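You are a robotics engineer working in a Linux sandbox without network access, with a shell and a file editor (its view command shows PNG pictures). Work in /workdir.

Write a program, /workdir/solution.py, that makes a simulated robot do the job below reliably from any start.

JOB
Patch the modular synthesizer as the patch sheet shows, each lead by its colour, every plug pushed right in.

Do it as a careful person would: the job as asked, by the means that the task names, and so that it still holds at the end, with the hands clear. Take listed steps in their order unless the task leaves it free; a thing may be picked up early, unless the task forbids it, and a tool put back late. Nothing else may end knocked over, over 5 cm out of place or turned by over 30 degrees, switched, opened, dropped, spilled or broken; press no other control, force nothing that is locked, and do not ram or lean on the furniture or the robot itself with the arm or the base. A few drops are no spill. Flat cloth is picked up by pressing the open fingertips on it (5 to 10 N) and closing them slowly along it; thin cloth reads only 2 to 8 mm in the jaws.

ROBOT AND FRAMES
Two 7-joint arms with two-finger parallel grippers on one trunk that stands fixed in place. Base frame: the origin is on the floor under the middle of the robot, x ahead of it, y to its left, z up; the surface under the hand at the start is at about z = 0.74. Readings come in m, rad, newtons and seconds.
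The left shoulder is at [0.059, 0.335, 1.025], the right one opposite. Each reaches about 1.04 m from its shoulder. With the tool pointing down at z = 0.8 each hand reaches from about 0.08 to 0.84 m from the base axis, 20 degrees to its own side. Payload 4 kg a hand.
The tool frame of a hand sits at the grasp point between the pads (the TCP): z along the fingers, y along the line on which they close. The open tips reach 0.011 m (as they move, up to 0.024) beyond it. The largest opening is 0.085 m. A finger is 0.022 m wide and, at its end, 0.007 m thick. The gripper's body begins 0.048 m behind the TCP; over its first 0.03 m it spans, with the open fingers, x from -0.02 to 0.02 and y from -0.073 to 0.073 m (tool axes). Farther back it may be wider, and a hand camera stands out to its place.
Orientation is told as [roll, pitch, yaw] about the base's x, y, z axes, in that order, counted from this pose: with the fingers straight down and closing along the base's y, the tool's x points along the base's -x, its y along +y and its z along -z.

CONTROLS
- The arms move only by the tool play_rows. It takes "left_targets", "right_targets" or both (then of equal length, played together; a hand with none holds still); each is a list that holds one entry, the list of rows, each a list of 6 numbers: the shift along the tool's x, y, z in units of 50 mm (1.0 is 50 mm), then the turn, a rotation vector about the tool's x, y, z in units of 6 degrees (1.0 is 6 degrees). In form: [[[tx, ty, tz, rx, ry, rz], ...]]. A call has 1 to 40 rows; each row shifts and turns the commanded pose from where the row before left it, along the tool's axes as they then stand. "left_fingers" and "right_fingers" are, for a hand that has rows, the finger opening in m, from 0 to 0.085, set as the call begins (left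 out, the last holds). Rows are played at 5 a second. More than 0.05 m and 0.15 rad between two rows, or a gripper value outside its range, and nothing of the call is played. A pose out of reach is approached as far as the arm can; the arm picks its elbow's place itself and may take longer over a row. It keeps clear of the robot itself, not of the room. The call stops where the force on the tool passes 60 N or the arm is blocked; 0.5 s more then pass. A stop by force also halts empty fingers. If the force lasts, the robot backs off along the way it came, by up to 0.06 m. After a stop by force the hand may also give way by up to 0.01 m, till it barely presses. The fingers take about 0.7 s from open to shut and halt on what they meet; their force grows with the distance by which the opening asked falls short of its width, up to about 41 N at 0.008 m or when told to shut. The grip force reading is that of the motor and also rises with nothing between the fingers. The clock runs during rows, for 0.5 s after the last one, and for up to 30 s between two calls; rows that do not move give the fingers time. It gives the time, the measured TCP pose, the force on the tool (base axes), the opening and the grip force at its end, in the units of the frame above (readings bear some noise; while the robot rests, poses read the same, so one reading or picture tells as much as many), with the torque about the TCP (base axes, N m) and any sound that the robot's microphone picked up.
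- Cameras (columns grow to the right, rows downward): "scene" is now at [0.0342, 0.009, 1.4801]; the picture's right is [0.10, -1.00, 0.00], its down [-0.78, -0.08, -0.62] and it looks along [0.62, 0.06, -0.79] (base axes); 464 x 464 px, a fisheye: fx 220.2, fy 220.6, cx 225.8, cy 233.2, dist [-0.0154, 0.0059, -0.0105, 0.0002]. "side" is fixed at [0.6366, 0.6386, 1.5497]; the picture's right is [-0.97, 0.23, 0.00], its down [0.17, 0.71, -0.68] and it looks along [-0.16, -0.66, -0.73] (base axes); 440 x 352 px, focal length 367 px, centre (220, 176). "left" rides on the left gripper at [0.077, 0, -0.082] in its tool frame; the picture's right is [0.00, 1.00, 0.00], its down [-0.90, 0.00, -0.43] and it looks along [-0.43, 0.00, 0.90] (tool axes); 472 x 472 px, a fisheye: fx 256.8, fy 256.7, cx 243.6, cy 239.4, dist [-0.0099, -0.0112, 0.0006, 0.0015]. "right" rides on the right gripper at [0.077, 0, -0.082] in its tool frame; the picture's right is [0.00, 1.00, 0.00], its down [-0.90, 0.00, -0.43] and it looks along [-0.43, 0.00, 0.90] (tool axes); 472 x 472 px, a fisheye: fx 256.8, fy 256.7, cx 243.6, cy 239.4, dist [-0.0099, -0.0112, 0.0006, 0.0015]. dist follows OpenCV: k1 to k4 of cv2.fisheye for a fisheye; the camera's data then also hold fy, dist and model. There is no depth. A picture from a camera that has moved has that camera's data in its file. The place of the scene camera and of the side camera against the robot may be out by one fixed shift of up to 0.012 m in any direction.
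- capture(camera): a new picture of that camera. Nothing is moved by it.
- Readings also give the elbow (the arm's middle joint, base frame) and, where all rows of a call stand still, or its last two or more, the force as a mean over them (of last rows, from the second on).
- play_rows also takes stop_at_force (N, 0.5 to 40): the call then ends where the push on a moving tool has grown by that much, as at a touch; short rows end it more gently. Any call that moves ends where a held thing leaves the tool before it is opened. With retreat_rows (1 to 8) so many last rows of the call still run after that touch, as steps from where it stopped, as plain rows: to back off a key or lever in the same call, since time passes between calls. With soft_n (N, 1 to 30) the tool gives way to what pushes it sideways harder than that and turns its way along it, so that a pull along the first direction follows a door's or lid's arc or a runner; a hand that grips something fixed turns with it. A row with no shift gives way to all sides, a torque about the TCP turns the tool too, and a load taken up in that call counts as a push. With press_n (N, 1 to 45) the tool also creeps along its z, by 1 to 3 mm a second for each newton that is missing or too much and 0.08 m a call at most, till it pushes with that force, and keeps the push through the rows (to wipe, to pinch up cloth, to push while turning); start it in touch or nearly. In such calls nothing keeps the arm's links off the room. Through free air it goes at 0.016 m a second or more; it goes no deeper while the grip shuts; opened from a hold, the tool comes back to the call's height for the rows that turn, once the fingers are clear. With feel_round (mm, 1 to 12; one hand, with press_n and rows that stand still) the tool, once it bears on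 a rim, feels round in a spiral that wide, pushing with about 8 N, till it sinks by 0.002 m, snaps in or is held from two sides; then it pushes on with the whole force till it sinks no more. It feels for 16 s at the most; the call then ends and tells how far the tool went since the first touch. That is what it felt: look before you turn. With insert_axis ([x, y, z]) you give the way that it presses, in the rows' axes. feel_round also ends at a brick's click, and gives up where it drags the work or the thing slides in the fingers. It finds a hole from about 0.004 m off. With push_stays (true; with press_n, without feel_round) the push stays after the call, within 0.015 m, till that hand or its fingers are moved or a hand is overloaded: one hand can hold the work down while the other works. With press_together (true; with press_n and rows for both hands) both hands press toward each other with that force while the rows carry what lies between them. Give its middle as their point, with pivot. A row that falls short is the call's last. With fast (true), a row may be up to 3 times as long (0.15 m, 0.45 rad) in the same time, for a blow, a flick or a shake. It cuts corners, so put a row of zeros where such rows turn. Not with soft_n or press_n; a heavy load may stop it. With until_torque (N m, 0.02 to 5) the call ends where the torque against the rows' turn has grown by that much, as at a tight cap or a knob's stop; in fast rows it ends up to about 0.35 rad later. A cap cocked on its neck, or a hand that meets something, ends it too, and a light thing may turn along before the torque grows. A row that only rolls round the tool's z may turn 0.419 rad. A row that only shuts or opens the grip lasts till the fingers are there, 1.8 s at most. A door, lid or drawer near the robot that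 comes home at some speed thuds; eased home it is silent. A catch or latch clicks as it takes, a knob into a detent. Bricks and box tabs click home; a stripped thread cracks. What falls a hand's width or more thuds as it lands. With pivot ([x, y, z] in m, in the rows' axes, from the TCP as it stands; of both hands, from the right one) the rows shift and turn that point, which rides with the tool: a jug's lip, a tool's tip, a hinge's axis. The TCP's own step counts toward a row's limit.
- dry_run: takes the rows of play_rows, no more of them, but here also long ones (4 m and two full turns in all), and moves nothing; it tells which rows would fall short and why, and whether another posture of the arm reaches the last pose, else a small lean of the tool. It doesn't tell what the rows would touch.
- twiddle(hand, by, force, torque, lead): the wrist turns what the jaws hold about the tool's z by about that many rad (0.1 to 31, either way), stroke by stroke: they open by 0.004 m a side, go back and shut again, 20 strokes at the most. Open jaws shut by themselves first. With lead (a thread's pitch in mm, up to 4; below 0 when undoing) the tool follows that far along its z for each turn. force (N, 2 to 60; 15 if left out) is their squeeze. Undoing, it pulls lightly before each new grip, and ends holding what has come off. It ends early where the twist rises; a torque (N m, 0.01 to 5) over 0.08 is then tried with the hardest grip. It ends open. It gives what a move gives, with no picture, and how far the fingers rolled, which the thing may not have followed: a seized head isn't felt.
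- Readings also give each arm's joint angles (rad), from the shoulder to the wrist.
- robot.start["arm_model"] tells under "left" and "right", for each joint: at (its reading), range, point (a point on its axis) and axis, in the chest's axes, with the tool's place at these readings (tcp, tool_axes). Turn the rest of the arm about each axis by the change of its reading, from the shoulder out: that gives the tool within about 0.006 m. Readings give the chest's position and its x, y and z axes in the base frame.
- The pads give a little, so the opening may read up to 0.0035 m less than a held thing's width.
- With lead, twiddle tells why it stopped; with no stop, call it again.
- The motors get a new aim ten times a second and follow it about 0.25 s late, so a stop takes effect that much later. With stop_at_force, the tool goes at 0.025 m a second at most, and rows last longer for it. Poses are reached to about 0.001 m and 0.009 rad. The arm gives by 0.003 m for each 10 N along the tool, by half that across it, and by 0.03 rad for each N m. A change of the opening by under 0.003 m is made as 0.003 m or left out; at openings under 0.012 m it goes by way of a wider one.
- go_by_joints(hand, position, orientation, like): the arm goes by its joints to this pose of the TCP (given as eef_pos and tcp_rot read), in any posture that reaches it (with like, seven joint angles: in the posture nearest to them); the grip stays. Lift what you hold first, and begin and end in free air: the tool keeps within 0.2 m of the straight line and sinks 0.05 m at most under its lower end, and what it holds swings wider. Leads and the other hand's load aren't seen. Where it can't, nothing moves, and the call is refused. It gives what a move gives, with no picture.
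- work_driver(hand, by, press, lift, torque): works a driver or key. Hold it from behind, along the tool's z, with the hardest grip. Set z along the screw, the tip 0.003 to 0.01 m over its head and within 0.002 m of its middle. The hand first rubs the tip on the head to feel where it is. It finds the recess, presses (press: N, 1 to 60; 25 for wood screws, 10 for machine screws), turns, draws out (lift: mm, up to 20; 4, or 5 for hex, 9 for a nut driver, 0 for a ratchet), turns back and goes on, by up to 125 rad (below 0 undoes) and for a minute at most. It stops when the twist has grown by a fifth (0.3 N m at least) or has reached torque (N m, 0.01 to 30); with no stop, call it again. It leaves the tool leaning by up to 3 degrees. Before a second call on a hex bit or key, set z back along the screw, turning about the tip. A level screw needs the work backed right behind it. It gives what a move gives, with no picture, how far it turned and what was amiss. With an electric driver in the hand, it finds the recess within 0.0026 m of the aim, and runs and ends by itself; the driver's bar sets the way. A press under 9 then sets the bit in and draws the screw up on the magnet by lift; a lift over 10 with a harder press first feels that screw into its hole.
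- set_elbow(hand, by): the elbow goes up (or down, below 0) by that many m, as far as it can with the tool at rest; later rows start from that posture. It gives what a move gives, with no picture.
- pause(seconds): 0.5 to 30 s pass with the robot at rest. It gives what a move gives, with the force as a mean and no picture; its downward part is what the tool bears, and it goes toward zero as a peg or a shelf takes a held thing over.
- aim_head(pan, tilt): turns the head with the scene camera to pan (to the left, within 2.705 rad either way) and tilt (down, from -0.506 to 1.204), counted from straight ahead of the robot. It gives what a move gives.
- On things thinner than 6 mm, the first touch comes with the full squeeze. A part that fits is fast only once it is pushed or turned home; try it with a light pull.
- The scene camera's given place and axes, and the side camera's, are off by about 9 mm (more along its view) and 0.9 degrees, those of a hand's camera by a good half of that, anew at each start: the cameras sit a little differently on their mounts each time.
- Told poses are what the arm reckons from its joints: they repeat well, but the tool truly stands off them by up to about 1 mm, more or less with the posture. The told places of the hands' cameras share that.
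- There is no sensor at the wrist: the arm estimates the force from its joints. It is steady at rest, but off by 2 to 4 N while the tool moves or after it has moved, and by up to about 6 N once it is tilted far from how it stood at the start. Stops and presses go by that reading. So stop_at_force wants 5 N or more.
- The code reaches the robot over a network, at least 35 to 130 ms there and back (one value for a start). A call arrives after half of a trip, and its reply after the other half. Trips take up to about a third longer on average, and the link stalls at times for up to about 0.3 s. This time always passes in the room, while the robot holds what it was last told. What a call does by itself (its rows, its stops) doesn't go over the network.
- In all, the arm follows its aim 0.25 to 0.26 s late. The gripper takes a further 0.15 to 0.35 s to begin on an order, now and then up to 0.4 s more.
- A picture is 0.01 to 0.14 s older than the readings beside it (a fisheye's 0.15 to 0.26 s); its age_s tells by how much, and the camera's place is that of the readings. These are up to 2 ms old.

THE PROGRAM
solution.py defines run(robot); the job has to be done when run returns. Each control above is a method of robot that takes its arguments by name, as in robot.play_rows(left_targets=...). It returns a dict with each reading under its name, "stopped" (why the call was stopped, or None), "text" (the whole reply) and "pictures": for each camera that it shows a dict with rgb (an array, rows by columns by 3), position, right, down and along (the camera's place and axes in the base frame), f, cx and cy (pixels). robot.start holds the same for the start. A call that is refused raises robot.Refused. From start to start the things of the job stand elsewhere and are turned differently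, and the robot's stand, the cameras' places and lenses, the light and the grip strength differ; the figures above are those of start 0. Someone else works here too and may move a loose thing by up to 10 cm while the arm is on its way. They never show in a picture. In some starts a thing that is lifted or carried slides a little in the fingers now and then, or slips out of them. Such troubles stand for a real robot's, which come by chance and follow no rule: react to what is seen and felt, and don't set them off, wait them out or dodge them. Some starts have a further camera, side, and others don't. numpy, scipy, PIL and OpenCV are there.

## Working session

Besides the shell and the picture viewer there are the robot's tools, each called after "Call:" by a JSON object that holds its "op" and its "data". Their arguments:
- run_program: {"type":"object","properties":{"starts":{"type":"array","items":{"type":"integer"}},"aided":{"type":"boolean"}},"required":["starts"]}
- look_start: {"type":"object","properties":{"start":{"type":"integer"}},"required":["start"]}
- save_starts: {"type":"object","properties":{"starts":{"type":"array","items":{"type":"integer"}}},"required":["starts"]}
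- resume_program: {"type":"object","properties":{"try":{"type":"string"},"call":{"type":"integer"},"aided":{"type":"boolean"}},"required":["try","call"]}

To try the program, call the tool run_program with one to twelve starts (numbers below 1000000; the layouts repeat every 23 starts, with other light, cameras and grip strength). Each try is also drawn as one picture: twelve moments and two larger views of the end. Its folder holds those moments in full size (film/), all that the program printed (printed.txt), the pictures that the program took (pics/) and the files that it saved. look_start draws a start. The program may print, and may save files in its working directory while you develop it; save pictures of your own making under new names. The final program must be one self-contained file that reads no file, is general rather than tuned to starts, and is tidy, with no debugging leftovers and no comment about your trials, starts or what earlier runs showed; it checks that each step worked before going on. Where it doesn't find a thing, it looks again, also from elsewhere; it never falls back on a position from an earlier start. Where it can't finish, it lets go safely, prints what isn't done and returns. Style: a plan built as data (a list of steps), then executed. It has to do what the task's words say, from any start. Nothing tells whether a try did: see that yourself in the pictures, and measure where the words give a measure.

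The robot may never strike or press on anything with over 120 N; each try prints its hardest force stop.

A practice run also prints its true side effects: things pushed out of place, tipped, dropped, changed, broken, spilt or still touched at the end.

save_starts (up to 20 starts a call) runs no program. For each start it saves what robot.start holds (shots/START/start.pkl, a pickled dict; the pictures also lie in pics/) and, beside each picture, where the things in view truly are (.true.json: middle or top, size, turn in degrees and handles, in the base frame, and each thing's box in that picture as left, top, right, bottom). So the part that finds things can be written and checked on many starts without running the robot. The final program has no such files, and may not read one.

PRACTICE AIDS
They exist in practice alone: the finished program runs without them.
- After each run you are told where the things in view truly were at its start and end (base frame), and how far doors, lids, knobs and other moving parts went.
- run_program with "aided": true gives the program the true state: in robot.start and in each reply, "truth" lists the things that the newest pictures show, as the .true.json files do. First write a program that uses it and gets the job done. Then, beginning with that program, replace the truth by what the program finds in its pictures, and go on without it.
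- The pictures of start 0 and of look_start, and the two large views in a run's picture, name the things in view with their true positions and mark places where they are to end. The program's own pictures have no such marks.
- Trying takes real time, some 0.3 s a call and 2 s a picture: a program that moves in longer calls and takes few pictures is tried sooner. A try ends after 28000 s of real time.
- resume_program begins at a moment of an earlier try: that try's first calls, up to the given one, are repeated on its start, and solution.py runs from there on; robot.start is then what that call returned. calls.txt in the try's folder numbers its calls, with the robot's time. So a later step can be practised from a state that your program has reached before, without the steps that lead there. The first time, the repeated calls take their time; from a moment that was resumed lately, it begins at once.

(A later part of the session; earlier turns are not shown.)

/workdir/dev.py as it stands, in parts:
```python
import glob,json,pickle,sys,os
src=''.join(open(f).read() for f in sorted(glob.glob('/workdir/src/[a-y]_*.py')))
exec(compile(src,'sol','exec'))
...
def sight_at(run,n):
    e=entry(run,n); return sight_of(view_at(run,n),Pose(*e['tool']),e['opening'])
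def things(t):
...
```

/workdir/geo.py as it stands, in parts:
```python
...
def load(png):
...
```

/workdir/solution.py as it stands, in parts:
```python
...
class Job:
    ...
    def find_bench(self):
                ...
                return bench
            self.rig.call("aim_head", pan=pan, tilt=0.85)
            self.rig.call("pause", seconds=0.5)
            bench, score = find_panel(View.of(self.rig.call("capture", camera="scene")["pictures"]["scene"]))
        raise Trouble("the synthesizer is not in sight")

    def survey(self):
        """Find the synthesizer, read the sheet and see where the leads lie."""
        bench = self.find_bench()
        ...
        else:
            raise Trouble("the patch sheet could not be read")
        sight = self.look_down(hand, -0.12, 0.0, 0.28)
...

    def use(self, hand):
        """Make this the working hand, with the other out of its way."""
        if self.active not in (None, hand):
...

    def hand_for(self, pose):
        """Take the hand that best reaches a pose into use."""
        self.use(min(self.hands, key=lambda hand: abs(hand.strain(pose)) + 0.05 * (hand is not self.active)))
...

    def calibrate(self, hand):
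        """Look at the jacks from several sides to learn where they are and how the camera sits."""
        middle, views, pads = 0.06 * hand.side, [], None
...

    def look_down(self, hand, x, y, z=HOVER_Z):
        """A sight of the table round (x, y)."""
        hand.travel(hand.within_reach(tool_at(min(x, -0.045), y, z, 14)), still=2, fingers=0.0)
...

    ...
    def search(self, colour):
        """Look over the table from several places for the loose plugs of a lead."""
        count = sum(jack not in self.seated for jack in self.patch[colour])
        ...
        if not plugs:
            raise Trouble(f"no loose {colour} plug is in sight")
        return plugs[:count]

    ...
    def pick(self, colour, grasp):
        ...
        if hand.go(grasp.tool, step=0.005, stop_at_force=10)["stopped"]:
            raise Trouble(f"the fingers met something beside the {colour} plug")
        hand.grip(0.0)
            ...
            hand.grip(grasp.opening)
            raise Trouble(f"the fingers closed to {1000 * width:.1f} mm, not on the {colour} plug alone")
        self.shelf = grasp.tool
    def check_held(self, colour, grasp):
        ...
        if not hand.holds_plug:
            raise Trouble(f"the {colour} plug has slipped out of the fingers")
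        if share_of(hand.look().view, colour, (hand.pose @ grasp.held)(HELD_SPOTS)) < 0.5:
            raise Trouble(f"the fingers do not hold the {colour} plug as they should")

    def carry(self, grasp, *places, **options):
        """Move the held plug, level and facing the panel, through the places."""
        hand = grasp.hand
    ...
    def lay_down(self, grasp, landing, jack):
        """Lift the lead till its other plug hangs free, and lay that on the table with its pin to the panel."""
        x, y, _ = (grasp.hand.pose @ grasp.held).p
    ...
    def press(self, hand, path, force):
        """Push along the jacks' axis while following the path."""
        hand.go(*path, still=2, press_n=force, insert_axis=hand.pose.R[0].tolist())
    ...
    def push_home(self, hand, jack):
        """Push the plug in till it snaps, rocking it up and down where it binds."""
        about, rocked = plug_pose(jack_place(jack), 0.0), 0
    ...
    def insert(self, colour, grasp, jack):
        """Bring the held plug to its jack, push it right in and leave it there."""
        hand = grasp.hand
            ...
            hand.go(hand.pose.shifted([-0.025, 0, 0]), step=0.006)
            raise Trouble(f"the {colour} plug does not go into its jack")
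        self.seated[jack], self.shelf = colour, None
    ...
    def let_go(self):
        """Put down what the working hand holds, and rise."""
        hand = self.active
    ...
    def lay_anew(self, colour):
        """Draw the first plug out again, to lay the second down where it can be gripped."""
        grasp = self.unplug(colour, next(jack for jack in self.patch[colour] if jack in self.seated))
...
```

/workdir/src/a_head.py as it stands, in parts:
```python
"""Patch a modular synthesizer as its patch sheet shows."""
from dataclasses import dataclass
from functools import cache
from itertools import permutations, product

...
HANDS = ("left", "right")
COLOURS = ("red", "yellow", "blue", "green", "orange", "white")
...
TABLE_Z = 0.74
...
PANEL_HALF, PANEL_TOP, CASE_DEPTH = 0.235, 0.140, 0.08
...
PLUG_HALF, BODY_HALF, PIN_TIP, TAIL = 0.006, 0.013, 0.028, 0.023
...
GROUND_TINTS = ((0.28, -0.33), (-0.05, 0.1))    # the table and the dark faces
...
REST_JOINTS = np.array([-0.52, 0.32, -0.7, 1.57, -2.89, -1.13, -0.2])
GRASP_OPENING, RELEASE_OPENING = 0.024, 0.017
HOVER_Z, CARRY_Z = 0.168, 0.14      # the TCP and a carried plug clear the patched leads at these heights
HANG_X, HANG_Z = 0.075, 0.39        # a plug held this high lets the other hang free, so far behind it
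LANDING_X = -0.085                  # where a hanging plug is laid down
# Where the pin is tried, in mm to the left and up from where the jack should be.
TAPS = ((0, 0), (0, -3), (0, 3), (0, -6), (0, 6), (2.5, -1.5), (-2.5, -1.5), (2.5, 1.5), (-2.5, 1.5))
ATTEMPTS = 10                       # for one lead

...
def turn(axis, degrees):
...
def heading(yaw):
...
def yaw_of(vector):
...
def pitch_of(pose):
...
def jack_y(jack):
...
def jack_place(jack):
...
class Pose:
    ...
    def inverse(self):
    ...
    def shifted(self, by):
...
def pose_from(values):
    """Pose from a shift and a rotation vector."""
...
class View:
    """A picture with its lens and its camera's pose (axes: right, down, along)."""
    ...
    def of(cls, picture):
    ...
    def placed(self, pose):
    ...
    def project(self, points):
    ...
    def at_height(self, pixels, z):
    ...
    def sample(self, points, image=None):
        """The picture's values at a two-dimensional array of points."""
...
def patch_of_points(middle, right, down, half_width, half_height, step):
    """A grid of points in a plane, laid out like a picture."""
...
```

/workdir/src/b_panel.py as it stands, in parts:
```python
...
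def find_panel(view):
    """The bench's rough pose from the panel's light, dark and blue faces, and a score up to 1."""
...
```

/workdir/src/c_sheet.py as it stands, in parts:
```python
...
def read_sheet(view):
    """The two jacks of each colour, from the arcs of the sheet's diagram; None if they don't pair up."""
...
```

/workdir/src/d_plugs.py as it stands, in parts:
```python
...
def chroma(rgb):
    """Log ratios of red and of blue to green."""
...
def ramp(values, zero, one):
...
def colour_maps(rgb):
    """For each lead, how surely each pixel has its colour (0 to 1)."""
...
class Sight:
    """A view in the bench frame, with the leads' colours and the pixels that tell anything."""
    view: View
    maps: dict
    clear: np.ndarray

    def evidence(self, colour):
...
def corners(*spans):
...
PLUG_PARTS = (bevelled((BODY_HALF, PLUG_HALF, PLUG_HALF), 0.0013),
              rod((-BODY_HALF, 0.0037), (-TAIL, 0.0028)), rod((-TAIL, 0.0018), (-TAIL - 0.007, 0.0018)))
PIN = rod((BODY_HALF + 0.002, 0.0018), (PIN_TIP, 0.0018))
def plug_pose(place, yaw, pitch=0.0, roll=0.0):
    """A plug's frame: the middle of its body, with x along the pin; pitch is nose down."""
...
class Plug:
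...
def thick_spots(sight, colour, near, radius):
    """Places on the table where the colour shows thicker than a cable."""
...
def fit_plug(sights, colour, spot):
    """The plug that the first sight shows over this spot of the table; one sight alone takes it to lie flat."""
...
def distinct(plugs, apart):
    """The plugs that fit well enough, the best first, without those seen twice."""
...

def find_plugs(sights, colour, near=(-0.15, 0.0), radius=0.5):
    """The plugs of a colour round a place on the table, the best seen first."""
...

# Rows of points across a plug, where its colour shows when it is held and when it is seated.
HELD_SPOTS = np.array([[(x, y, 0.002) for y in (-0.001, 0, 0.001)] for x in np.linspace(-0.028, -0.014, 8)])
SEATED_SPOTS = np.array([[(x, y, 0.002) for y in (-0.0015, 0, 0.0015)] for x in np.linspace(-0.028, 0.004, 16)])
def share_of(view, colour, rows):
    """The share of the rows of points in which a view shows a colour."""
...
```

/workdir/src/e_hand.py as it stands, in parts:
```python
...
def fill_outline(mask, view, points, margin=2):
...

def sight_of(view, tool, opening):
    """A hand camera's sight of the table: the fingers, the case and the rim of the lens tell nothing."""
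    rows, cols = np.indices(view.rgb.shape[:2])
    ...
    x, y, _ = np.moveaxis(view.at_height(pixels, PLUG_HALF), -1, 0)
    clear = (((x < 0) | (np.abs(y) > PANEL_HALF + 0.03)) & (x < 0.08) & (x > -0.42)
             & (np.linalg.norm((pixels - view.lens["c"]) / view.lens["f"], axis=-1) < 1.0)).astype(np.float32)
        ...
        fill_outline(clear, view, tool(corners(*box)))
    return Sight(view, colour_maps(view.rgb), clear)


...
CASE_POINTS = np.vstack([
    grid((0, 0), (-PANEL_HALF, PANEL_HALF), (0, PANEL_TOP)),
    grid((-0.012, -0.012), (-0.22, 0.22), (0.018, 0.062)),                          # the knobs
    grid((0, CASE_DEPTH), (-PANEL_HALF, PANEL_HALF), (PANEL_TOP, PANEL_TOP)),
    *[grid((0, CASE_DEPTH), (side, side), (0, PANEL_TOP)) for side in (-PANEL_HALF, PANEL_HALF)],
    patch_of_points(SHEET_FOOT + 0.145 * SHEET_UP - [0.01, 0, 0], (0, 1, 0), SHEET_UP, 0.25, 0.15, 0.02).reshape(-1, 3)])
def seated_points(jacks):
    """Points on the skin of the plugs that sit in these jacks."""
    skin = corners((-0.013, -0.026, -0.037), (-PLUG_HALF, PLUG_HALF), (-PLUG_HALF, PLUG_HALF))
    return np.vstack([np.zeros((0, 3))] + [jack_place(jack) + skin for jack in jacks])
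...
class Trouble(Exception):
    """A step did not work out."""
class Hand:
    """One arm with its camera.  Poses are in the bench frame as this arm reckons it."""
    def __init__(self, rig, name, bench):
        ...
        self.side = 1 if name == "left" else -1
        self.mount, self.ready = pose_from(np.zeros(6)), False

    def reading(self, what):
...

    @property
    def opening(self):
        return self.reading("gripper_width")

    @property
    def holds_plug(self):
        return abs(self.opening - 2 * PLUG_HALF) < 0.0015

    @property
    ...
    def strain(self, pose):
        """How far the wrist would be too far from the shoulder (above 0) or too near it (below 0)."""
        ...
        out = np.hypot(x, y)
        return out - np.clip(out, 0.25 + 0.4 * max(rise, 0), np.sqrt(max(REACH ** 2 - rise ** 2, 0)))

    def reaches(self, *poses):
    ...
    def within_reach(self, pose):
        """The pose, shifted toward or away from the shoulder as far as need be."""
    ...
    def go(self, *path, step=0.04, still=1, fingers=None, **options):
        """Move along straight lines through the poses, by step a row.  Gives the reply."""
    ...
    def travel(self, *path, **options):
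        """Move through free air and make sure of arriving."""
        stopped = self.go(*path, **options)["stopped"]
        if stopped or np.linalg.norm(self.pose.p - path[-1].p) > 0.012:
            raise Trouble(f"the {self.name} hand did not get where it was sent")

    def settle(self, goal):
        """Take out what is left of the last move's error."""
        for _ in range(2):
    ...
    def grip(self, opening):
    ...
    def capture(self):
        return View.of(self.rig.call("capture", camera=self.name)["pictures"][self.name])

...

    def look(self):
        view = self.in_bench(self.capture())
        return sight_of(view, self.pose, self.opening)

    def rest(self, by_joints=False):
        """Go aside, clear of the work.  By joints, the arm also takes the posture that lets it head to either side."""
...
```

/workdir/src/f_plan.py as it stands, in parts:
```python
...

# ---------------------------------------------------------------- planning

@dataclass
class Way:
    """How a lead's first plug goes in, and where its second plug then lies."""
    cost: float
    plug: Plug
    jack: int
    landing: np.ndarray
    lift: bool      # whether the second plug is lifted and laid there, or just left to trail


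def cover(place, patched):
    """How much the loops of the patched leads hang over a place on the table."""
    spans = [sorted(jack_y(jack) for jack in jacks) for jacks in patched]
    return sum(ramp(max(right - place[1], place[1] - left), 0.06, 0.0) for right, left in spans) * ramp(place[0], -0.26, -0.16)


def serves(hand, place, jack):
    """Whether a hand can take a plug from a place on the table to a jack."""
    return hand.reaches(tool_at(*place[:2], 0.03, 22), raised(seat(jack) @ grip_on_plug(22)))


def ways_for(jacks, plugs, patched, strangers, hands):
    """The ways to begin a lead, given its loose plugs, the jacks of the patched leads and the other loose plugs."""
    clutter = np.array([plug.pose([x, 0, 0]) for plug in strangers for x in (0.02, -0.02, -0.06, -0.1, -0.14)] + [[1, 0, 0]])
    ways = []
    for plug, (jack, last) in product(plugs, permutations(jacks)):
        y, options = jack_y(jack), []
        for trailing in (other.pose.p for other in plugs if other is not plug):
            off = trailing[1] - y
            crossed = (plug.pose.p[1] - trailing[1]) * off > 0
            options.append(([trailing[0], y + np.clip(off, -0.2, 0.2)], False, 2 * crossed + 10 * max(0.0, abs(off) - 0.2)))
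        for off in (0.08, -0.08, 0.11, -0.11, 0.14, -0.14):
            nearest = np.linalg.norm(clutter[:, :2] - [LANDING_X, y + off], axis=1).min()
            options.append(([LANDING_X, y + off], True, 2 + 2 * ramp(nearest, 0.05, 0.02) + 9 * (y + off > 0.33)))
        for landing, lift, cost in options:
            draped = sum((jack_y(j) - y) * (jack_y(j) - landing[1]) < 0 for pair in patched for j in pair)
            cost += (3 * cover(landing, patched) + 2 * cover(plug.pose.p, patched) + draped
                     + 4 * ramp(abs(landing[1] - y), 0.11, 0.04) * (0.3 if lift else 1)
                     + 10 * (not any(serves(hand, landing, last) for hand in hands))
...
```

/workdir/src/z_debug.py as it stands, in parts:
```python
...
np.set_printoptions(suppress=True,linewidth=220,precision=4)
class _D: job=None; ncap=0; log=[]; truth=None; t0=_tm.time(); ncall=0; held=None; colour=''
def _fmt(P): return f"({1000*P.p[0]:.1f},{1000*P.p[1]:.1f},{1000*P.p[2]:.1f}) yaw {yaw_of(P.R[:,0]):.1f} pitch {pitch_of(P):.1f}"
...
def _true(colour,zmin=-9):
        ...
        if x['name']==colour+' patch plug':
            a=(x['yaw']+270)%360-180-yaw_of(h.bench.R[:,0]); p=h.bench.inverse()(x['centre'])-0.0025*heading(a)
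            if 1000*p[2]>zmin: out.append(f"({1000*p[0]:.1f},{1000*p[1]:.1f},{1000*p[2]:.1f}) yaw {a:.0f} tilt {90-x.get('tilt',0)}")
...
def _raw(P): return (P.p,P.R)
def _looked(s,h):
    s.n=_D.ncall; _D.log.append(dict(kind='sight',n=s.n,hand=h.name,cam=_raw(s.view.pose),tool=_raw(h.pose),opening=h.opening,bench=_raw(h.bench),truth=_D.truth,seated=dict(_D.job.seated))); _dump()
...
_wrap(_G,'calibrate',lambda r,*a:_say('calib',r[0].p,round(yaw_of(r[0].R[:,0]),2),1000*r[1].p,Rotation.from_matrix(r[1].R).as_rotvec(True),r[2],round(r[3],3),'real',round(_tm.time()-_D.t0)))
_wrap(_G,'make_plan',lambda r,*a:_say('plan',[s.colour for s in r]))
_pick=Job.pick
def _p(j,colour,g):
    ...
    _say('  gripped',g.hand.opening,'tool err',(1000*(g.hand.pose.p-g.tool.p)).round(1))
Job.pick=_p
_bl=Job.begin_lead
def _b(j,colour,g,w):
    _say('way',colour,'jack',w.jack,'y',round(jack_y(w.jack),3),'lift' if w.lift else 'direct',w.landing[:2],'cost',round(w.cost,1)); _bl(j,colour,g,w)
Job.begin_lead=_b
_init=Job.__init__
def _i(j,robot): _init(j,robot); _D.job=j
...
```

```bash
cd /workdir && python - <<'E'
def sub(p,a,b):
    s=open(p).read(); assert s.count(a)==1,(p,a,s.count(a)); open(p,'w').write(s.replace(a,b))
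A,D,H,F='src/a_head.py','src/d_plugs.py','src/e_hand.py','src/f_plan.py'
sub(A,"from dataclasses import dataclass\n","from collections import Counter\nfrom dataclasses import dataclass\n")
sub(A,"from itertools import permutations, product","from itertools import combinations, permutations, product")
sub(A,"GRASP_OPENING, RELEASE_OPENING = 0.024, 0.017\n","GRASP_OPENING = 0.025\nGIVE = 0.0004                       # how far the arm gives for each newton that it pushes\n")
sub(A,"LANDING_X = -0.085                  # where a hanging plug is laid down\n","DETOUR_X = -0.16                    # held this far back, the hanging plug passes behind the patched leads\n")
sub(A,"ATTEMPTS = 10                       # for one lead","ATTEMPTS, ROUNDS = 8, 3             # for one step, and for the whole plan")

# plugs
s=open(D).read()
a=s.index("def find_plugs("); b=s.index("# Rows of points across a plug")
s=s[:a]+'''def lies_on_table(sight, spot):
    """Whether the table, and not its edge or something else, shows round a spot."""
    ring = spot * [1, 1, 0] + np.array([[radius * heading(yaw) for yaw in range(0, 360, 10)] for radius in (0.024, 0.032)])
    table = np.linalg.norm(chroma(sight.view.sample(ring)) - sight.table, axis=-1) < 0.16
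    counted = sight.view.sample(ring, sight.clear * (np.max(list(sight.maps.values()), 0) < 0.3)) > 0.9
    return table[counted].sum() >= 0.7 * counted.sum()


def find_plugs(sights, colour, near=(-0.15, 0.0), radius=0.5):
    """The plugs of a colour round a place on the table, the best seen first."""
    plugs = []
    for first, sight in enumerate(sights):
        for spot in thick_spots(sight, colour, near, radius):
            if (colour != "white" or lies_on_table(sight, spot)) and all(
                    np.linalg.norm(sight.view.at_height(sight.view.project(plug.pose.p), PLUG_HALF) - spot) > 0.02
                    for plug in plugs if plug.overlap > 0.75):
                plugs.append(fit_plug(sights[first:] + sights[:first], colour, spot))
    return distinct(plugs, 0.011)


def settled(plug, sights):
    """The plug as it is to be gripped: on the table, and flat, if it is nearly so; with a note of cables beside it."""
    (x, y, z), yaw, pitch = plug.pose.p, yaw_of(plug.pose.R[:, 0]), pitch_of(plug.pose)
    pitch = 0.0 if z < 0.013 and -16 < pitch < 5 else pitch + 2
    resting = -(np.vstack([*PLUG_PARTS[:2], PIN]) @ turn("y", pitch)[2]).min()
    zone = patch_of_points((-0.003, 0, 0), (0, 1, 0), (1, 0, 0), 0.021, 0.01, 0.001)
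    zone = plug_pose([x, y, 0.002], yaw)(zone[:, np.abs(zone[0, :, 1]) > 0.0115])
    seen = np.min([sight.view.sample(zone, np.max(list(sight.maps.values()), 0)) for sight in sights], 0)
    return Plug(plug_pose([x, y, resting if z < resting + 0.007 else z - 0.002], yaw, pitch), plug.overlap, (seen > 0.5).sum() > 8)


def crossings(sight):
    """The pairs of leads (upper, lower) of which the first is seen to lie across the second."""
    points = patch_of_points((-0.14, 0, 0.003), (0, 1, 0), (1, 0, 0), 0.42, 0.17, 0.001)
    seen = {colour: sight.view.sample(points, seen * sight.clear) for colour, seen in sight.maps.items()}
    return []


'''+s[b:]
open(D,'w').write(s)
sub(D,'''    """A view in the bench frame, with the leads' colours and the pixels that tell anything."""
    view: View
    maps: dict
    clear: np.ndarray
''','''    """A view in the bench frame, with the leads' colours, the pixels that tell anything and the table's tint."""
    view: View
    maps: dict
    clear: np.ndarray
    table: np.ndarray
''')

# hand
sub(H,'''def sight_of(view, tool, opening):
    """A hand camera's sight of the table: the fingers, the case and the rim of the lens tell nothing."""''','''def sight_of(view, tool, opening, jacks):
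    """A hand camera's sight of the table.  The fingers, the case, the plugs in the jacks and the lens's rim tell nothing."""''')
sub(H,"(x < 0.08) & (x > -0.42)","(x < 0.12) & (x > -0.42)")
sub(H,'''    return Sight(view, colour_maps(view.rgb), clear)
''','''    for jack in jacks:
        fill_outline(clear, view, seated_points([jack]))
    table = view.rgb[(clear > 0) & (x > -0.25) & (np.abs(y) < 0.33)]
    return Sight(view, colour_maps(view.rgb), clear, np.median(chroma(table), 0) if len(table) else GROUND_TINTS[0])
''')
sub(H,"skin = corners((-0.013, -0.026, -0.037), ","skin = corners((-0.002, -0.014, -0.026, -0.037), ")
sub(H,'''        return abs(self.opening - 2 * PLUG_HALF) < 0.0015
''','''        """Whether the jaws are as wide as a plug, across its faces or its edges."""
        return 0.0105 < self.opening < 0.0176
''')
sub(H,"0.25 + 0.4 * max(rise, 0)","0.25 + 0.17 * max(rise, 0)")
sub(H,'''        stopped = self.go(*path, **options)["stopped"]
        if stopped or np.linalg.norm(self.pose.p - path[-1].p) > 0.012:
            raise Trouble(f"the {self.name} hand did not get where it was sent")
''','''        stopped = self.go(*path, **options)["stopped"]
        if not stopped and np.linalg.norm(self.pose.p - path[-1].p) > 0.005:
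            stopped = self.go(path[-1], step=0.01)["stopped"]
        if stopped or np.linalg.norm(self.pose.p - path[-1].p) > 0.01:
            raise Trouble(f"the {self.name} hand did not get where it was sent: {stopped or 'out of reach'}")
''')
sub(H,'''    def look(self):
        view = self.in_bench(self.capture())
        return sight_of(view, self.pose, self.opening)
''','''    def look(self, jacks=()):
        view = self.in_bench(self.capture())
        return sight_of(view, self.pose, self.opening, jacks)
''')
sub(H,'''    def rest(self, by_joints=False):''','''    @property
    def cramped(self):
        """Whether the arm has drifted far from its resting posture."""
        angles = self.reading("joint angles")
        return abs(angles[2] - REST_JOINTS[2]) > 1.1 or abs(angles[4]) > 3.0

    def rest(self, by_joints=False):''')

# planning
s=open(F).read()
a=s.index("# ---------------------------------------------------------------- planning")
s=s[:a]+'''# ---------------------------------------------------------------- planning
#
# A patched lead stands out from the panel as a stiff loop, and a plug that is lifted from under
# a loop may hook it.  So the leads go in such an order that none lies under a loop at its turn.
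# Where no such order exists, one lead is begun early and finished late.

@dataclass
class Step:
    action: str             # "begin" seats a lead's first plug, "finish" its second; "inspect" checks them all
    colour: str = None
    meanwhile: tuple = ()   # the leads to be patched while this one is half done


@dataclass
class Way:
    """How a lead's first plug goes in, and where its second plug then lies."""
    cost: float
    plug: Plug
    jack: int
    landing: np.ndarray
    lift: bool              # whether the second plug is lifted and laid there, or just left to trail


def cover(place, spans):
    """How much the cables that hang between these pairs of y are in the way of a place on the table."""
    return sum(ramp(max(min(span) - place[1], place[1] - max(span)), 0.055, 0.015) for span in spans) * ramp(place[0], -0.26, -0.2)


def serves(hand, place, jack):
    """Whether a hand can take a plug from a place on the table to a jack."""
    return hand.reaches(tool_at(*place[:2], 0.03, 22), raised(seat(jack) @ grip_on_plug(22)))


class Planner:
    def __init__(self, patch, places, hands):
        self.patch, self.places, self.hands = patch, places, hands
        self.served = cache(lambda x, y, jack: any(serves(hand, (x, y), jack) for hand in hands))

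    def spans(self, colours):
        return [[jack_y(jack) for jack in self.patch[colour]] for colour in colours]

    def ways(self, colour, plugs, before, meanwhile=()):
        """The ways to begin a lead with one of its loose plugs, after the leads before; the best first."""
        loops, ways = self.spans(before), []
        waiting = [plug.pose.p for other in meanwhile for plug in self.places[other]]
        clutter = np.array([plug.pose([x, 0, 0])[:2] for other in set(self.patch) - {colour, *before}
                            for plug in self.places[other] for x in np.arange(0.02, -0.16, -0.02)] + [[1, 0]])
        for plug, (jack, last) in product(plugs, permutations(self.patch[colour])):
            y, options, lifting = jack_y(jack), [], 2.0 + bool(before)
            for trailing in (other.pose.p for other in plugs if other is not plug):
                off = trailing[1] - y
                crossed = (plug.pose.p[1] - trailing[1]) * off > 0
                cramped = ramp(trailing[0], -0.085, -0.045) * ramp(abs(trailing[1]), 0.30, 0.26)
                options.append(((trailing[0] + 0.01, y + np.clip(off, -0.21, 0.21)), False,
                                2 * crossed + 4 * cramped + 15 * max(0.0, abs(off) - 0.22) + 4 * ramp(abs(off), 0.11, 0.05)))
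                lifting += 3 * cover(trailing, loops)
            for x, off in product((-0.1, -0.14), (0.08, -0.08, 0.11, -0.11, 0.14, -0.14)):
                nearest = np.linalg.norm(clutter - [x, y + off], axis=1).min()
                options.append(((x, y + off), True, lifting + 2 * ramp(nearest, 0.045, 0.015) + 9 * (y + off > 0.33)
                                + 0.3 * (abs(off) < 0.1) + 0.2 * (x < -0.12)))
            for landing, lift, cost in options:
                cost += (6 * cover(plug.pose.p, loops) + 8 * cover(landing, loops + self.spans(meanwhile))
                         + 1.5 * sum(cover(place, [(y, landing[1])]) for place in waiting)
                         + 0.4 * sum((end - y) * (end - landing[1]) < 0 for span in loops for end in span)
                         + 20 * (not self.served(*landing, last)) + 20 * (not self.served(*plug.pose.p[:2], jack)))
                ways.append(Way(float(cost), plug, jack, np.array([*landing, PLUG_HALF]), lift))
        return sorted(ways, key=lambda way: way.cost)

    def plan(self, done, begun, crossed):
        """The steps left to do.  A lead that lies across another should be begun before it."""
        @cache
        def effort(colour, before, meanwhile):
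            if colour in begun:
                return 8 * sum(cover(plug.pose.p, self.spans(before)) for plug in self.places[colour]) + 99 * len(meanwhile)
            ways = self.ways(colour, self.places[colour], before, meanwhile)
            return (ways[0].cost if ways else len(before)) + 0.2 * len(meanwhile)

        def steps(order, early, late):
            """The order's steps, with the lead at place late begun at place early."""
            begins = [(k if k != late else early - 0.5, Step("begin", colour, order[early:late] if k == late else ()))
                      for k, colour in enumerate(order) if colour not in begun]
            finishes = [(k + 0.1, Step("finish", colour)) for k, colour in enumerate(order)]
            return [step for _, step in sorted(begins + finishes, key=lambda pair: pair[0])]

        def total(order, early, late):
            turn_of = {colour: k if k != late else early - 0.5 for k, colour in enumerate(order)}
            return (sum(effort(colour, frozenset((*done, *order[:early if k == late else k])),
                               frozenset(order[early:late] if k == late else ())) for k, colour in enumerate(order))
                    + 4 * sum(turn_of.get(upper, -1) > turn_of.get(lower, 9) for upper, lower in crossed))

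        left = [colour for colour in self.patch if colour not in done]
        best = min(((order, early, late) for order in permutations(left)
                    for early, late in ((0, 0), *combinations(range(len(left)), 2))), key=lambda choice: total(*choice))
        return steps(*best) + [Step("inspect")]
'''
open(F,'w').write(s)
E
cat > src/g_job.py <<'E'


# ---------------------------------------------------------------- the job

class Job:
    def __init__(self, robot):
        self.rig = Rig(robot)
        self.hands, self.active, self.planner = [], None, None
        self.patch = {}                 # colour: its two jacks
        self.places = {}                # colour: its loose plugs as last seen or expected
        self.crossed = []               # pairs of loose leads, of which the first lies across the second
        self.seated = {}                # jack: colour
        self.shelf = None               # the tool's pose for putting the held plug down again
        self.tried = Counter()          # how often each way to begin a lead was taken

    def leads(self, seated_plugs):
        """The leads that have so many plugs in their jacks."""
        return [colour for colour, jacks in self.patch.items() if sum(jack in self.seated for jack in jacks) == seated_plugs]

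    # ---- looking

    def find_bench(self):
        bench, score = find_panel(View.of(self.rig.last["pictures"]["scene"]))
        for pan in (0.0, 0.6, -0.6, 1.2, -1.2):
            if score > 0.7:
                return bench
            self.rig.call("aim_head", pan=pan, tilt=0.85)
            self.rig.call("pause", seconds=0.5)
            bench, score = find_panel(View.of(self.rig.call("capture", camera="scene")["pictures"]["scene"]))
        raise Trouble("the synthesizer is not in sight")

    def survey(self):
        """Find the synthesizer, read the sheet and see where the leads lie."""
        bench = self.find_bench()
        hands = [Hand(self.rig, name, bench) for name in HANDS]
        for hand in hands:
            hand.rest(by_joints=True)
        for hand in sorted(hands, key=lambda hand: -np.linalg.norm(hand.shoulder)):
            if hand.strain(tool_at(-0.05, 0.1 * hand.side, HOVER_Z, 25)) <= 0:
                self.use(hand)
                if self.calibrate(hand, 0.06 * hand.side) or self.calibrate(hand, 0.1 * hand.side):
                    self.hands.append(hand)
        if not self.hands:
            raise Trouble("neither hand reaches the synthesizer and makes out its jacks")
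        hand = self.use(self.hands[-1])
        for x, y, z in ((-0.03, 0.0, 0.30), (-0.05, 0.04, 0.32), (-0.02, -0.04, 0.28)):
            hand.travel(hand.within_reach(tool_at(x, y, z, 42)), still=2, fingers=0.085)
            self.patch = self.patch or read_sheet(hand.look().view)
            if self.patch:
                break
        else:
            raise Trouble("the patch sheet could not be read")
        self.places = {colour: [] for colour in self.patch}
        for y in (0.0, 0.2, -0.2):
            if y == 0 or any(len(plugs) < 2 for plugs in self.places.values()):
                sight = self.look_down(hand, -0.12, y, 0.28)
                self.places = {colour: distinct(plugs + find_plugs([sight], colour), 0.025)[:2] if len(plugs) < 2 else plugs
                               for colour, plugs in self.places.items()}
                self.crossed = self.crossed or crossings(sight)
        self.planner = Planner(self.patch, self.places, self.hands)

    def use(self, hand):
        """Make this the working hand, with the other out of its way."""
        if self.active not in (None, hand):
            self.active.rest()
        self.active = hand
        return hand

    def hand_for(self, pose):
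        """Take the hand that best reaches a pose into use."""
        return self.use(min(self.hands, key=lambda hand: abs(hand.strain(pose)) + 0.05 * (hand is not self.active)))

    def calibrate(self, hand, middle):
        """Look at the jacks from several sides to learn where they are and how the camera sits."""
        views, pads, bench = [], None, hand.bench
        for x, y, z, tilt, yaw in ((-0.14, 0, 0.26, 20, 0), (-0.09, 0.07, 0.19, 25, -42), (-0.03, 0, 0.19, 8, 0),
                                   (-0.09, -0.07, 0.19, 25, 42), (-0.06, 0, 0.18, 36, 0)):
            hand.travel(hand.within_reach(hand.bench.inverse() @ bench @ tool_at(x, middle + y, z, tilt, yaw)), still=3, fingers=0.0)
            views.append(hand.capture())
            if len(views) == 1:
                pads = views[0].placed((hand.bench @ hand.pose).inverse() @ views[0].pose)
                found, score = find_panel(views[0])
                bench = calibrate(views, pads, found, hand.mount)[0] if score > 0.6 else bench
        bench, mount, counts, miss = calibrate(views, pads, bench, hand.mount)
        if sum(count >= 3 for count in counts) < 4 or miss > 0.5:
            return False
        hand.bench, hand.mount = Pose(np.r_[bench.p[:2], TABLE_Z], bench.R), mount
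        return True

    def look_down(self, hand, x, y, z=HOVER_Z):
        """A sight of the table round (x, y)."""
        hand.travel(hand.within_reach(tool_at(min(x, -0.045 if abs(y) < PANEL_HALF else 0.03), y, z, 14)), still=2, fingers=0.0)
        return hand.look(self.seated)

    def search(self, colour):
        """Look over the table from several places for the loose plugs of a lead."""
        count = sum(jack not in self.seated for jack in self.patch[colour])
        plugs, middle = [], np.mean([jack_y(jack) for jack in self.patch[colour]])
        for x, y in sorted(((-0.14, 0.0), (-0.1, 0.24), (-0.1, -0.24), (-0.24, 0.1), (-0.24, -0.1)),
                           key=lambda place: np.hypot(3 * (place[0] + 0.12), place[1] - middle)):
            sight = self.look_down(self.hand_for(tool_at(x, y, 0.25, 14)), x, y, 0.25)
            plugs = distinct(plugs + find_plugs([sight], colour), 0.025)
            if sum(plug.overlap > 0.78 for plug in plugs) >= count:
                break
        if not plugs:
            raise Trouble(f"no loose {colour} plug is in sight")
        return plugs[:count]

    def locate(self, hand, colour, near, count):
        """So many plugs of a lead near a place, measured from three sides."""
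        for _ in range(3):
            side = 0.05 if hand.pose.p[1] > near[1] else -0.05
            x = min(near[0], -0.045 if abs(near[1]) < PANEL_HALF + 0.03 else 0.03)
            sights = [self.look_down(hand, x + back, near[1] + left) for back, left in ((0, side), (-0.06, 0), (0, -side))]
            plugs = sorted(find_plugs(sights, colour, near, 0.17),
                           key=lambda plug: np.linalg.norm(plug.pose.p - near) - 0.6 * plug.overlap)[:count]
            if not plugs:
                raise Trouble(f"the {colour} lead is not where it was expected")
            if min(np.linalg.norm((plug.pose.p - near)[:2]) for plug in plugs) < 0.05:
                break
            near = plugs[0].pose.p
        return [settled(plug, sights) for plug in plugs]

    # ---- handling a plug

    @property
    def obstacles(self):
        return np.vstack([CASE_POINTS, seated_points(self.seated)])

    def close_on(self, colour, grasp):
        """Come down on a plug and shut the jaws."""
        hand = grasp.hand
        hand.travel(raised(grasp.tool), fingers=0.0, still=0)
        hand.travel(backed(grasp.tool, 0.018), step=0.025)
        hand.grip(grasp.opening)
        if hand.go(grasp.tool, step=0.005, stop_at_force=10)["stopped"]:
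            raise Trouble(f"the fingers met something beside the {colour} plug")
        hand.grip(0.0)
        if not hand.holds_plug:
            width = hand.opening
            hand.grip(grasp.opening)
            raise Trouble(f"the fingers closed to {1000 * width:.1f} mm, not on the {colour} plug")

    def pick(self, colour, grasp):
        """Take a plug off the table and raise it clear of the patched leads."""
        hand = grasp.hand
        self.close_on(colour, grasp)
        self.shelf = grasp.tool
        grasp.held = grasp.held.shifted(grasp.held.R[:, 2] * max(0.0, hand.opening / 2 - PLUG_HALF - 0.0003))   # it lay on an edge
        hand.travel(raised(grasp.tool), step=0.02, still=0)

    def check_held(self, colour, grasp):
        hand = grasp.hand
        if not hand.holds_plug:
            raise Trouble(f"the {colour} plug has slipped out of the fingers")
        if share_of(hand.look().view, colour, (hand.pose @ grasp.held)(HELD_SPOTS)) < 0.5:
            raise Trouble(f"the fingers do not hold the {colour} plug as they should")

    def carry(self, grasp, *places, **options):
        """Move the held plug, level and facing the panel, through the places."""
        hand = grasp.hand
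        hand.travel(*[hand.within_reach(plug_pose(place, 0.0) @ grasp.held.inverse()) for place in places], **options)

    def lay_down(self, grasp, way):
        """Lift the lead till its other plug hangs free, and lay that on the table with its pin to the panel."""
        (x, y, _), (to_x, to_y, _) = (grasp.hand.pose @ grasp.held).p, way.landing
        x = DETOUR_X if self.seated else min(x, -0.06)
        self.carry(grasp, [x - 0.02, y, 0.2], step=0.02, still=0)
        self.carry(grasp, [x, y, HANG_Z], step=0.005, stop_at_force=14, still=0)
        self.carry(grasp, [x, to_y, HANG_Z], [to_x + HANG_X, to_y, HANG_Z], step=0.018, still=6)
        self.carry(grasp, [to_x + 0.02, to_y, HANG_Z - 0.08], [to_x - 0.05, to_y, 0.2],
                   [to_x - 0.09, (to_y + jack_y(way.jack)) / 2, CARRY_Z], step=0.02, still=0)

    def press(self, hand, path, force):
        """Push along the jacks' axis while following the path."""
        hand.go(*path, still=2, press_n=force, insert_axis=hand.pose.R[0].tolist())

    def tap(self, hand, aim, clear):
        """Draw back to x = clear and press the pin on the panel with a slight stir.  Gives the x that it gets to."""
        if hand.pose.p[0] > clear + 0.002:
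            hand.go(Pose(np.r_[clear - GIVE * TAP_FORCE, hand.pose.p[1:]], aim.R), step=0.012, still=0)
        before = Pose(np.r_[clear, aim.p[1:]], aim.R)
        hand.travel(before, step=0.015)
        hand.settle(before)
        hand.go(aim.shifted([0.004, 0, 0]), step=0.004, still=0, stop_at_force=7)
        stir = ((1, 0), (0, 1), (-1, 0), (0, -1), (1, 0), (0, 1), (-1, 0), (0, -1), (0, 0))
        self.press(hand, [hand.pose.shifted([0, 0.0012 * y, 0.0012 * z]) for y, z in stir], TAP_FORCE)
        return hand.pose.p[0]

    def find_hole(self, hand, home):
        """Try the pin at the jack and then round it, till it goes in.  Home is the tool's pose with the plug right in."""
        aims, depths = [home.shifted([0, left / 1000, up / 1000]) for left, up in TAPS], []
        on_panel = home.p[0] + BODY_HALF - PIN_TIP
        for aim in aims:
            depths.append(self.tap(hand, aim, min([on_panel - 0.006] + depths) - 0.005))
            if self.rig.heard("snap") or not hand.holds_plug:
                return hand.holds_plug
            if max(depths) > min(on_panel + 0.0045, min(depths) + 0.0035):
                if max(depths) > depths[-1]:
                    self.tap(hand, aims[np.argmax(depths)], min(depths) - 0.005)
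                return True
        return False

    def push_home(self, hand, jack):
        """Push the plug in till it snaps, rocking it up and down where it binds."""
        about, rocked = plug_pose(jack_place(jack), 0.0), 0
        for rock in (-5, 5, -10, 10, -15):
            if self.rig.heard("snap") or not hand.holds_plug:
                break
            self.press(hand, [about @ plug_pose(np.zeros(3), 0.0, angle) @ about.inverse() @ hand.pose
                              for angle in np.linspace(0, rock - rocked, 2 + abs(rock - rocked) // 2)[1:]], PUSH_FORCE)
            rocked = rock
        return self.rig.heard("snap")

    def leave(self, hand):
        """Open the jaws on a seated plug and rise.  The first move takes up what the arm gave under its push."""
        self.shelf = None
        hand.grip(hand.opening + 0.007)
        hand.go(hand.pose.shifted([-0.012, 0, 0.012]), step=0.02, still=0)
        hand.travel(raised(hand.pose), step=0.02, still=0)

    def insert(self, colour, grasp, jack):
        """Bring the held plug to its jack, push it right in and leave it there."""
        hand = grasp.hand
        self.carry(grasp, [-0.05, jack_y(jack), CARRY_Z], step=0.025, still=2)
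        self.check_held(colour, grasp)
        self.rig.forget("snap")
        home = seat(jack) @ plug_pose(np.zeros(3), 0.0, -0.7) @ grasp.held.inverse()
        if not (self.find_hole(hand, home) and self.push_home(hand, jack)):
            hand.go(hand.pose.shifted([-0.04, 0, 0]), step=0.008)
            raise Trouble(f"the {colour} plug does not go into its jack")
        self.seated[jack] = colour
        self.leave(hand)

    def grip_seated(self, jack):
        """Grip the plug in a jack.  Gives the grasp."""
        tool = seat(jack) @ grip_on_plug(22)
        grasp = Grasp(self.hand_for(raised(tool)), tool, grip_on_plug(22).inverse(), GRASP_OPENING, 0.0)
        self.close_on(self.seated[jack], grasp)
        return grasp

    def let_go(self):
        """Put down what the working hand holds, and rise."""
        hand = self.active
        if self.shelf is not None and hand.opening > 0.002:
            if np.linalg.norm(hand.pose.p - self.shelf.p) > 0.02:
                hand.go(raised(hand.pose), raised(self.shelf), backed(self.shelf, 0.025), step=0.025)
                hand.go(backed(self.shelf, 0.001), step=0.005, stop_at_force=8)
            hand.grip(max(GRASP_OPENING, hand.opening + 0.008))
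        self.shelf = None
        hand.go(raised(hand.pose), step=0.025)

    # ---- patching a lead

    def ways(self, step, plugs):
        """The ways to begin a lead, with those already tried counted as worse."""
        ways = self.planner.ways(step.colour, plugs, self.leads(2), step.meanwhile)
        for way in ways:
            way.cost += 1.5 * self.tried[step.colour, way.jack, round(way.landing[1], 2) if way.lift else None]
        return sorted(ways, key=lambda way: way.cost)

    def best_of(self, hands, choices, failures):
        """The best hand and choice (cost, plug, jack) among these.  Gives the hand, the choice's number and the grasp or None."""
        @cache
        def grasp(hand, k):
            return best_grasp(hand, *choices[k][1:], self.obstacles, failures)

        def cost(hand, k):
            effort, plug, jack = choices[k]
            return effort + (hand is not self.active) + (
                grasp(hand, k).cost if grasp(hand, k) else 15 + 15 * (not serves(hand, plug.pose.p, jack)))

        hand, k = min(product(hands, range(len(choices))), key=lambda pair: cost(*pair))
        return hand, k, grasp(hand, k)

    def seat_first(self, step, grasp, way):
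        hand, toward = grasp.hand, np.sign(jack_y(way.jack) - way.landing[1])
        self.tried[step.colour, way.jack, round(way.landing[1], 2) if way.lift else None] += 1
        beside = [min(way.landing[0], -0.09), way.landing[1] + 0.07 * toward, PLUG_HALF]
        self.shelf = hand.within_reach(plug_pose(beside, 0.0) @ grasp.held.inverse())
        if way.lift:
            self.lay_down(grasp, way)
        self.insert(step.colour, grasp, way.jack)
        self.places[step.colour] = [Plug(plug_pose(way.landing, 0.0), 0.0)]

    def begin(self, step, plugs, failures):
        """Seat the first plug of a loose lead."""
        def choose(hands):
            ways = self.ways(step, plugs)
            ways = [next(way for way in ways if way.plug is plug and way.jack == jack)
                    for plug, jack in product(plugs, self.patch[step.colour])]
            hand, k, grasp = self.best_of(hands, [(way.cost + 5 * (0.8 - way.plug.overlap), way.plug, way.jack) for way in ways], failures)
            return hand, ways[k], grasp

        hand, way, _ = choose(self.hands)
        near = np.mean([plug.pose.p for plug in plugs if np.linalg.norm(plug.pose.p - way.plug.pose.p) < 0.08], 0)
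        plugs = self.locate(self.use(hand), step.colour, near, 2)
        _, way, grasp = choose([hand])
        if grasp is None:
            raise Trouble(f"the {step.colour} lead lies where the {hand.name} hand cannot grip it")
        self.pick(step.colour, grasp)
        self.seat_first(step, grasp, way)

    def finish(self, step, plugs, failures):
        """Seat the second plug of a lead.  Where it lies badly, the lead is laid down anew first."""
        jack, first = sorted(self.patch[step.colour], key=lambda jack: jack in self.seated)
        hand = self.use(self.best_of(self.hands, [(0.0, plugs[0], jack)], failures)[0])
        plug, = self.locate(hand, step.colour, plugs[0].pose.p, 1)
        other, _, grasp = self.best_of(self.hands, [(0.0, plug, jack)], failures)
        relaid = self.tried[step.colour]
        if grasp is None or failures >= 3 + relaid or cover(plug.pose.p, self.planner.spans(self.leads(2))) > 0.7 + relaid / 2:
            return self.lay_anew(step, first)
        own = best_grasp(hand, plug, jack, self.obstacles, failures)
        if own is None or own.cost > grasp.cost + 2:
            plug, = self.locate(self.use(other), step.colour, plug.pose.p, 1)
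            own = best_grasp(other, plug, jack, self.obstacles, failures)
        if own is None:
            raise Trouble(f"the {step.colour} plug lies where it cannot be gripped")
        self.pick(step.colour, own)
        self.insert(step.colour, own, jack)

    def lay_anew(self, step, jack):
        """Draw the first plug out again, to lay the second down where it can be gripped."""
        self.tried[step.colour] += 1
        grasp = self.grip_seated(jack)
        hand, place = grasp.hand, [-0.1, jack_y(jack), PLUG_HALF]
        hand.go(grasp.tool.shifted([-0.035, 0, 0]), step=0.006)
        del self.seated[jack]
        self.rig.forget("pop")
        ways = self.ways(step, [Plug(plug_pose(place, 0.0), 0.0)])
        self.seat_first(step, grasp, min(ways, key=lambda way: way.cost + 20 * (not serves(hand, place, way.jack))))

    def patch_lead(self, step):
        """Seat a lead's first plug, or both, in as many attempts as it takes, within reason."""
        failures = 0
        for _ in range(ATTEMPTS):
            loose = step.colour in self.leads(0)
            if step.colour in self.leads(2) or (step.action == "begin" and not loose):
                break
            plugs, self.places[step.colour] = self.places[step.colour], []
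            try:
                if self.active.cramped:
                    self.active.rest(by_joints=True)
                (self.begin if loose else self.finish)(step, plugs or self.search(step.colour), failures)
            except Trouble as trouble:
                print(trouble)
                failures += 1
                self.let_go()

    def inspect(self, _):
        """Look at the patched jacks.  A plug that is not seen there, or may have been pulled, is felt for and pushed."""
        doubtful = dict(self.seated)
        for x, y in ((0.02, 0.12), (0.02, 0.0), (0.02, -0.12), (-0.02, -0.2), (-0.02, 0.06), (-0.02, 0.2)):
            if any(abs(jack_y(jack) - y) < 0.12 for jack in doubtful):
                pose = tool_at(x, y, 0.235, 28)
                hand = self.hand_for(pose)
                hand.travel(hand.within_reach(pose), still=2, fingers=0.0)
                view = hand.look().view
                doubtful = {jack: colour for jack, colour in doubtful.items() if abs(jack_y(jack) - y) > 0.12
                            or share_of(view, colour, seat(jack)(SEATED_SPOTS)) < 0.8}
        suspects = sorted(self.seated if self.rig.heard("pop") else doubtful)
        self.rig.forget("pop")
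        for jack in suspects:
            try:
                hand = self.grip_seated(jack).hand
                self.press(hand, [hand.pose] * 4, PUSH_FORCE)
                self.leave(hand)
            except Trouble as trouble:
                print(trouble)
                if jack in doubtful:
                    self.places[self.seated.pop(jack)] = []
                self.let_go()

    def stand_clear(self):
        if self.active is not None:
            self.let_go()
            self.active.rest()


def run(robot):
    job = Job(robot)
    actions = {"begin": job.patch_lead, "finish": job.patch_lead, "inspect": job.inspect}
    try:
        job.survey()
        for _ in range(ROUNDS):
            plan = job.planner.plan(job.leads(2), job.leads(1), job.crossed)
            for step in plan:
                actions[step.action](step)
            if len(job.leads(2)) == len(job.patch):
                break
    except Trouble as trouble:
        print(f"giving up: {trouble}")
    try:
        job.stand_clear()
    except Trouble as trouble:
        print(trouble)
    left = [colour for colour in COLOURS if colour not in job.leads(2)]
    print(f"not patched: {', '.join(left)}" if left else "all leads are patched")
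E
python - <<'E'
def sub(p,a,b):
    s=open(p).read(); assert s.count(a)==1,(p,a,s.count(a)); open(p,'w').write(s.replace(a,b))
import os; os.chdir('/workdir')
sub('src/a_head.py',"# Where the pin is tried","TAP_FORCE, PUSH_FORCE = 17, 22      # in N\n# Where the pin is tried")
sub('src/g_job.py',"self.patch = self.patch or read_sheet(hand.look().view)","self.patch = read_sheet(hand.look().view) or {}")
sub('src/e_hand.py',"self.mount, self.ready = pose_from(np.zeros(6)), False","self.mount = pose_from(np.zeros(6))")
Z='src/z_debug.py'
sub(Z,"def _looked(s,h):","def _looked(s,h,*a):")
sub(Z,"_wrap(_G,'make_plan',lambda r,*a:_say('plan',[s.colour for s in r]))","_wrap(Planner,'plan',lambda r,p,d,b,c:_say('plan',' '.join(s.action[0]+':'+str(s.colour) for s in r),c))")
sub(Z,"_pick=Job.pick","_pick=Job.close_on"); sub(Z,"Job.pick=_p","Job.close_on=_p")
sub(Z,"_bl=Job.begin_lead\ndef _b(j,colour,g,w):","_bl=Job.seat_first\ndef _b(j,st,g,w):\n    colour=st.colour")
sub(Z,"_bl(j,colour,g,w)\nJob.begin_lead=_b","_bl(j,st,g,w)\nJob.seat_first=_b")
sub(Z,"_init=Job.__init__","""_la=Job.lay_anew
def _l(j,st,jack): _say('>> lay anew',st.colour); _la(j,st,jack)
Job.lay_anew=_l
_ch=Job.check_held
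def _c(j,colour,g): _D.held=g.held; _ch(j,colour,g)
Job.check_held=_c
_init=Job.__init__""")
sub(Z,"p=h.bench.inverse()(x['centre'])-0.0025*heading(a)","p=h.bench.inverse()(x['centre']); a=0 if p[2]>0.09 and abs(a)>10 and not _D.keepyaw else a; p=p-0.0025*heading(a)")
sub(Z,"held=None; colour=''","held=None; colour=''; keepyaw=False")
sub('dev.py',"e['opening'])","e['opening'],e['seated'])")
E
./mk.sh; cat > t13.py <<'E'
from dev import *
import time
H=pickle.load(open('homes.pkl','rb'))
patch={'red':[0,2],'yellow':[1,8],'blue':[4,6],'green':[7,10],'orange':[9,11],'white':[12,13]}
for s,h in H.items():
    b=Pose(*h['bench']); hands=[Hand(None,n,b) for n in HANDS]
    hands=[x for x in hands if x.strain(tool_at(-0.05,0.1*x.side,HOVER_Z,25))<=0]
    places={c:[Plug(plug_pose(q,a),.8) for q in p] for c,(p,a) in h['leads'].items()}
    t=time.time(); P=Planner(patch,places,hands); plan=P.plan([],[],[]); done=[]; out=[]; tot=0
    for st in plan:
        if st.action=='begin':
            w=P.ways(st.colour,places[st.colour],done,st.meanwhile)[0]; tot+=w.cost
            out.append(f"{st.colour[0].upper() if st.meanwhile else st.colour[0]}{w.jack}{'^%d'%(1000*w.landing[1]) if w.lift else ''}:{w.cost:.1f}"+(f"[{len(st.meanwhile)}]" if st.meanwhile else ''))
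        elif st.action=='finish': done.append(st.colour)
    print(s,''.join(x.name[0] for x in hands),f'{tot:.1f}',' '.join(out),f'{time.time()-t:.1f}s')
E
python t13.py
```

```text
1371 solution.py
0 lr 11.7 G10^-230:5.0[3] w12^-260:2.0 r0:0.0 b4^-20:3.4 y1:0.4 o11:0.9 5.6s
1 lr 13.1 R0^320:7.2[4] b6:0.6 w13:0.0 g7:4.0 y1:0.0 o11:1.3 5.7s
2 lr 19.6 R0^320:7.2[5] b6:0.0 w13:0.0 o11^-39:8.0 g7:2.5 y8:1.9 5.6s
3 lr 13.5 R0^320:6.8[4] b6:0.2 w12:0.8 g7^-80:4.9 y1:0.0 o11:0.8 5.5s
4 r 16.0 R0^290:4.2[3] b4:0.0 w12^-39:3.0 g7^-80:4.6 y1^290:3.4 o11:0.8 5.6s
5 lr 8.2 R0^320:5.4[3] b6:0.0 w12:0.0 g7:1.6 y1:0.4 o11:0.8 5.7s
6 l 10.6 W13^-320:4.8[3] g7:0.0 r0:3.6 b6:1.1 y1:0.4 o11:0.8 5.7s
7 lr 7.3 R0^320:3.9[3] b6:0.0 w12:0.8 g7:0.8 y1:0.4 o11:1.4 5.7s
8 lr 10.3 G7^-80:7.2[3] r0:0.0 b6:0.0 w12:0.0 y1:1.6 o11:1.5 5.7s
9 lr 13.0 G7^-80:8.0[3] r2:0.0 b6:0.9 w12^-39:3.0 y1:0.4 o11:0.8 5.8s
10 lr 8.8 R0^320:4.9[3] b6:0.8 w13:0.0 g7:1.3 y1:0.4 o11:1.3 5.7s
11 lr 11.3 R0^320:4.5[3] b6:0.0 w12^-39:3.0 g7:2.6 y1:0.4 o11:0.8 5.6s
12 lr 13.9 R0^320:4.3[4] w13:0.5 g7:0.1 b4^200:6.5 y8:1.7 o11:0.8 5.6s
13 lr 19.2 G10^-230:7.5[3] r0:0.0 b6:2.4 w13:2.3 y1^290:6.1 o11:0.8 5.6s
14 lr 10.7 R0^320:5.1[4] b6:0.5 w13:0.6 g7:1.8 y8:1.5 o11:1.1 5.6s
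15 lr 17.6 R2^260:5.2[4] b4^-20:2.9 w13:0.0 o11^-39:6.3 g7:2.8 y1:0.4 5.5s
16 lr 18.1 R0^320:5.6[4] w13:0.8 g7:0.0 b6^140:7.7 y1^290:3.0 o11:1.0 5.4s
17 lr 13.9 R0^320:3.9[3] b6:1.8 w13:0.7 g7^-80:5.6 y1:0.4 o11:1.5 5.8s
18 lr 17.2 R0^320:5.9[4] w12^-39:2.0 g7:2.4 b6^140:6.0 y1:0.1 o11:0.8 5.7s
19 lr 12.8 G10^-230:8.5[3] r0:0.1 b6:0.0 w12^-39:3.0 y1:0.4 o11:0.8 5.6s
20 lr 13.5 G7^-80:6.3[3] r0^69:2.0 b6:0.3 w12^-39:3.6 y1:0.4 o11:0.8 5.5s
21 l 11.2 R0^320:6.3[4] b6:0.0 w12:1.7 o9:1.7 g7:1.2 y1:0.4 5.5s
22 lr 12.8 R0^290:5.5[3] b4^230:2.2 w12:0.0 g7^-80:3.4 y1:0.5 o11:1.2 5.5s
```

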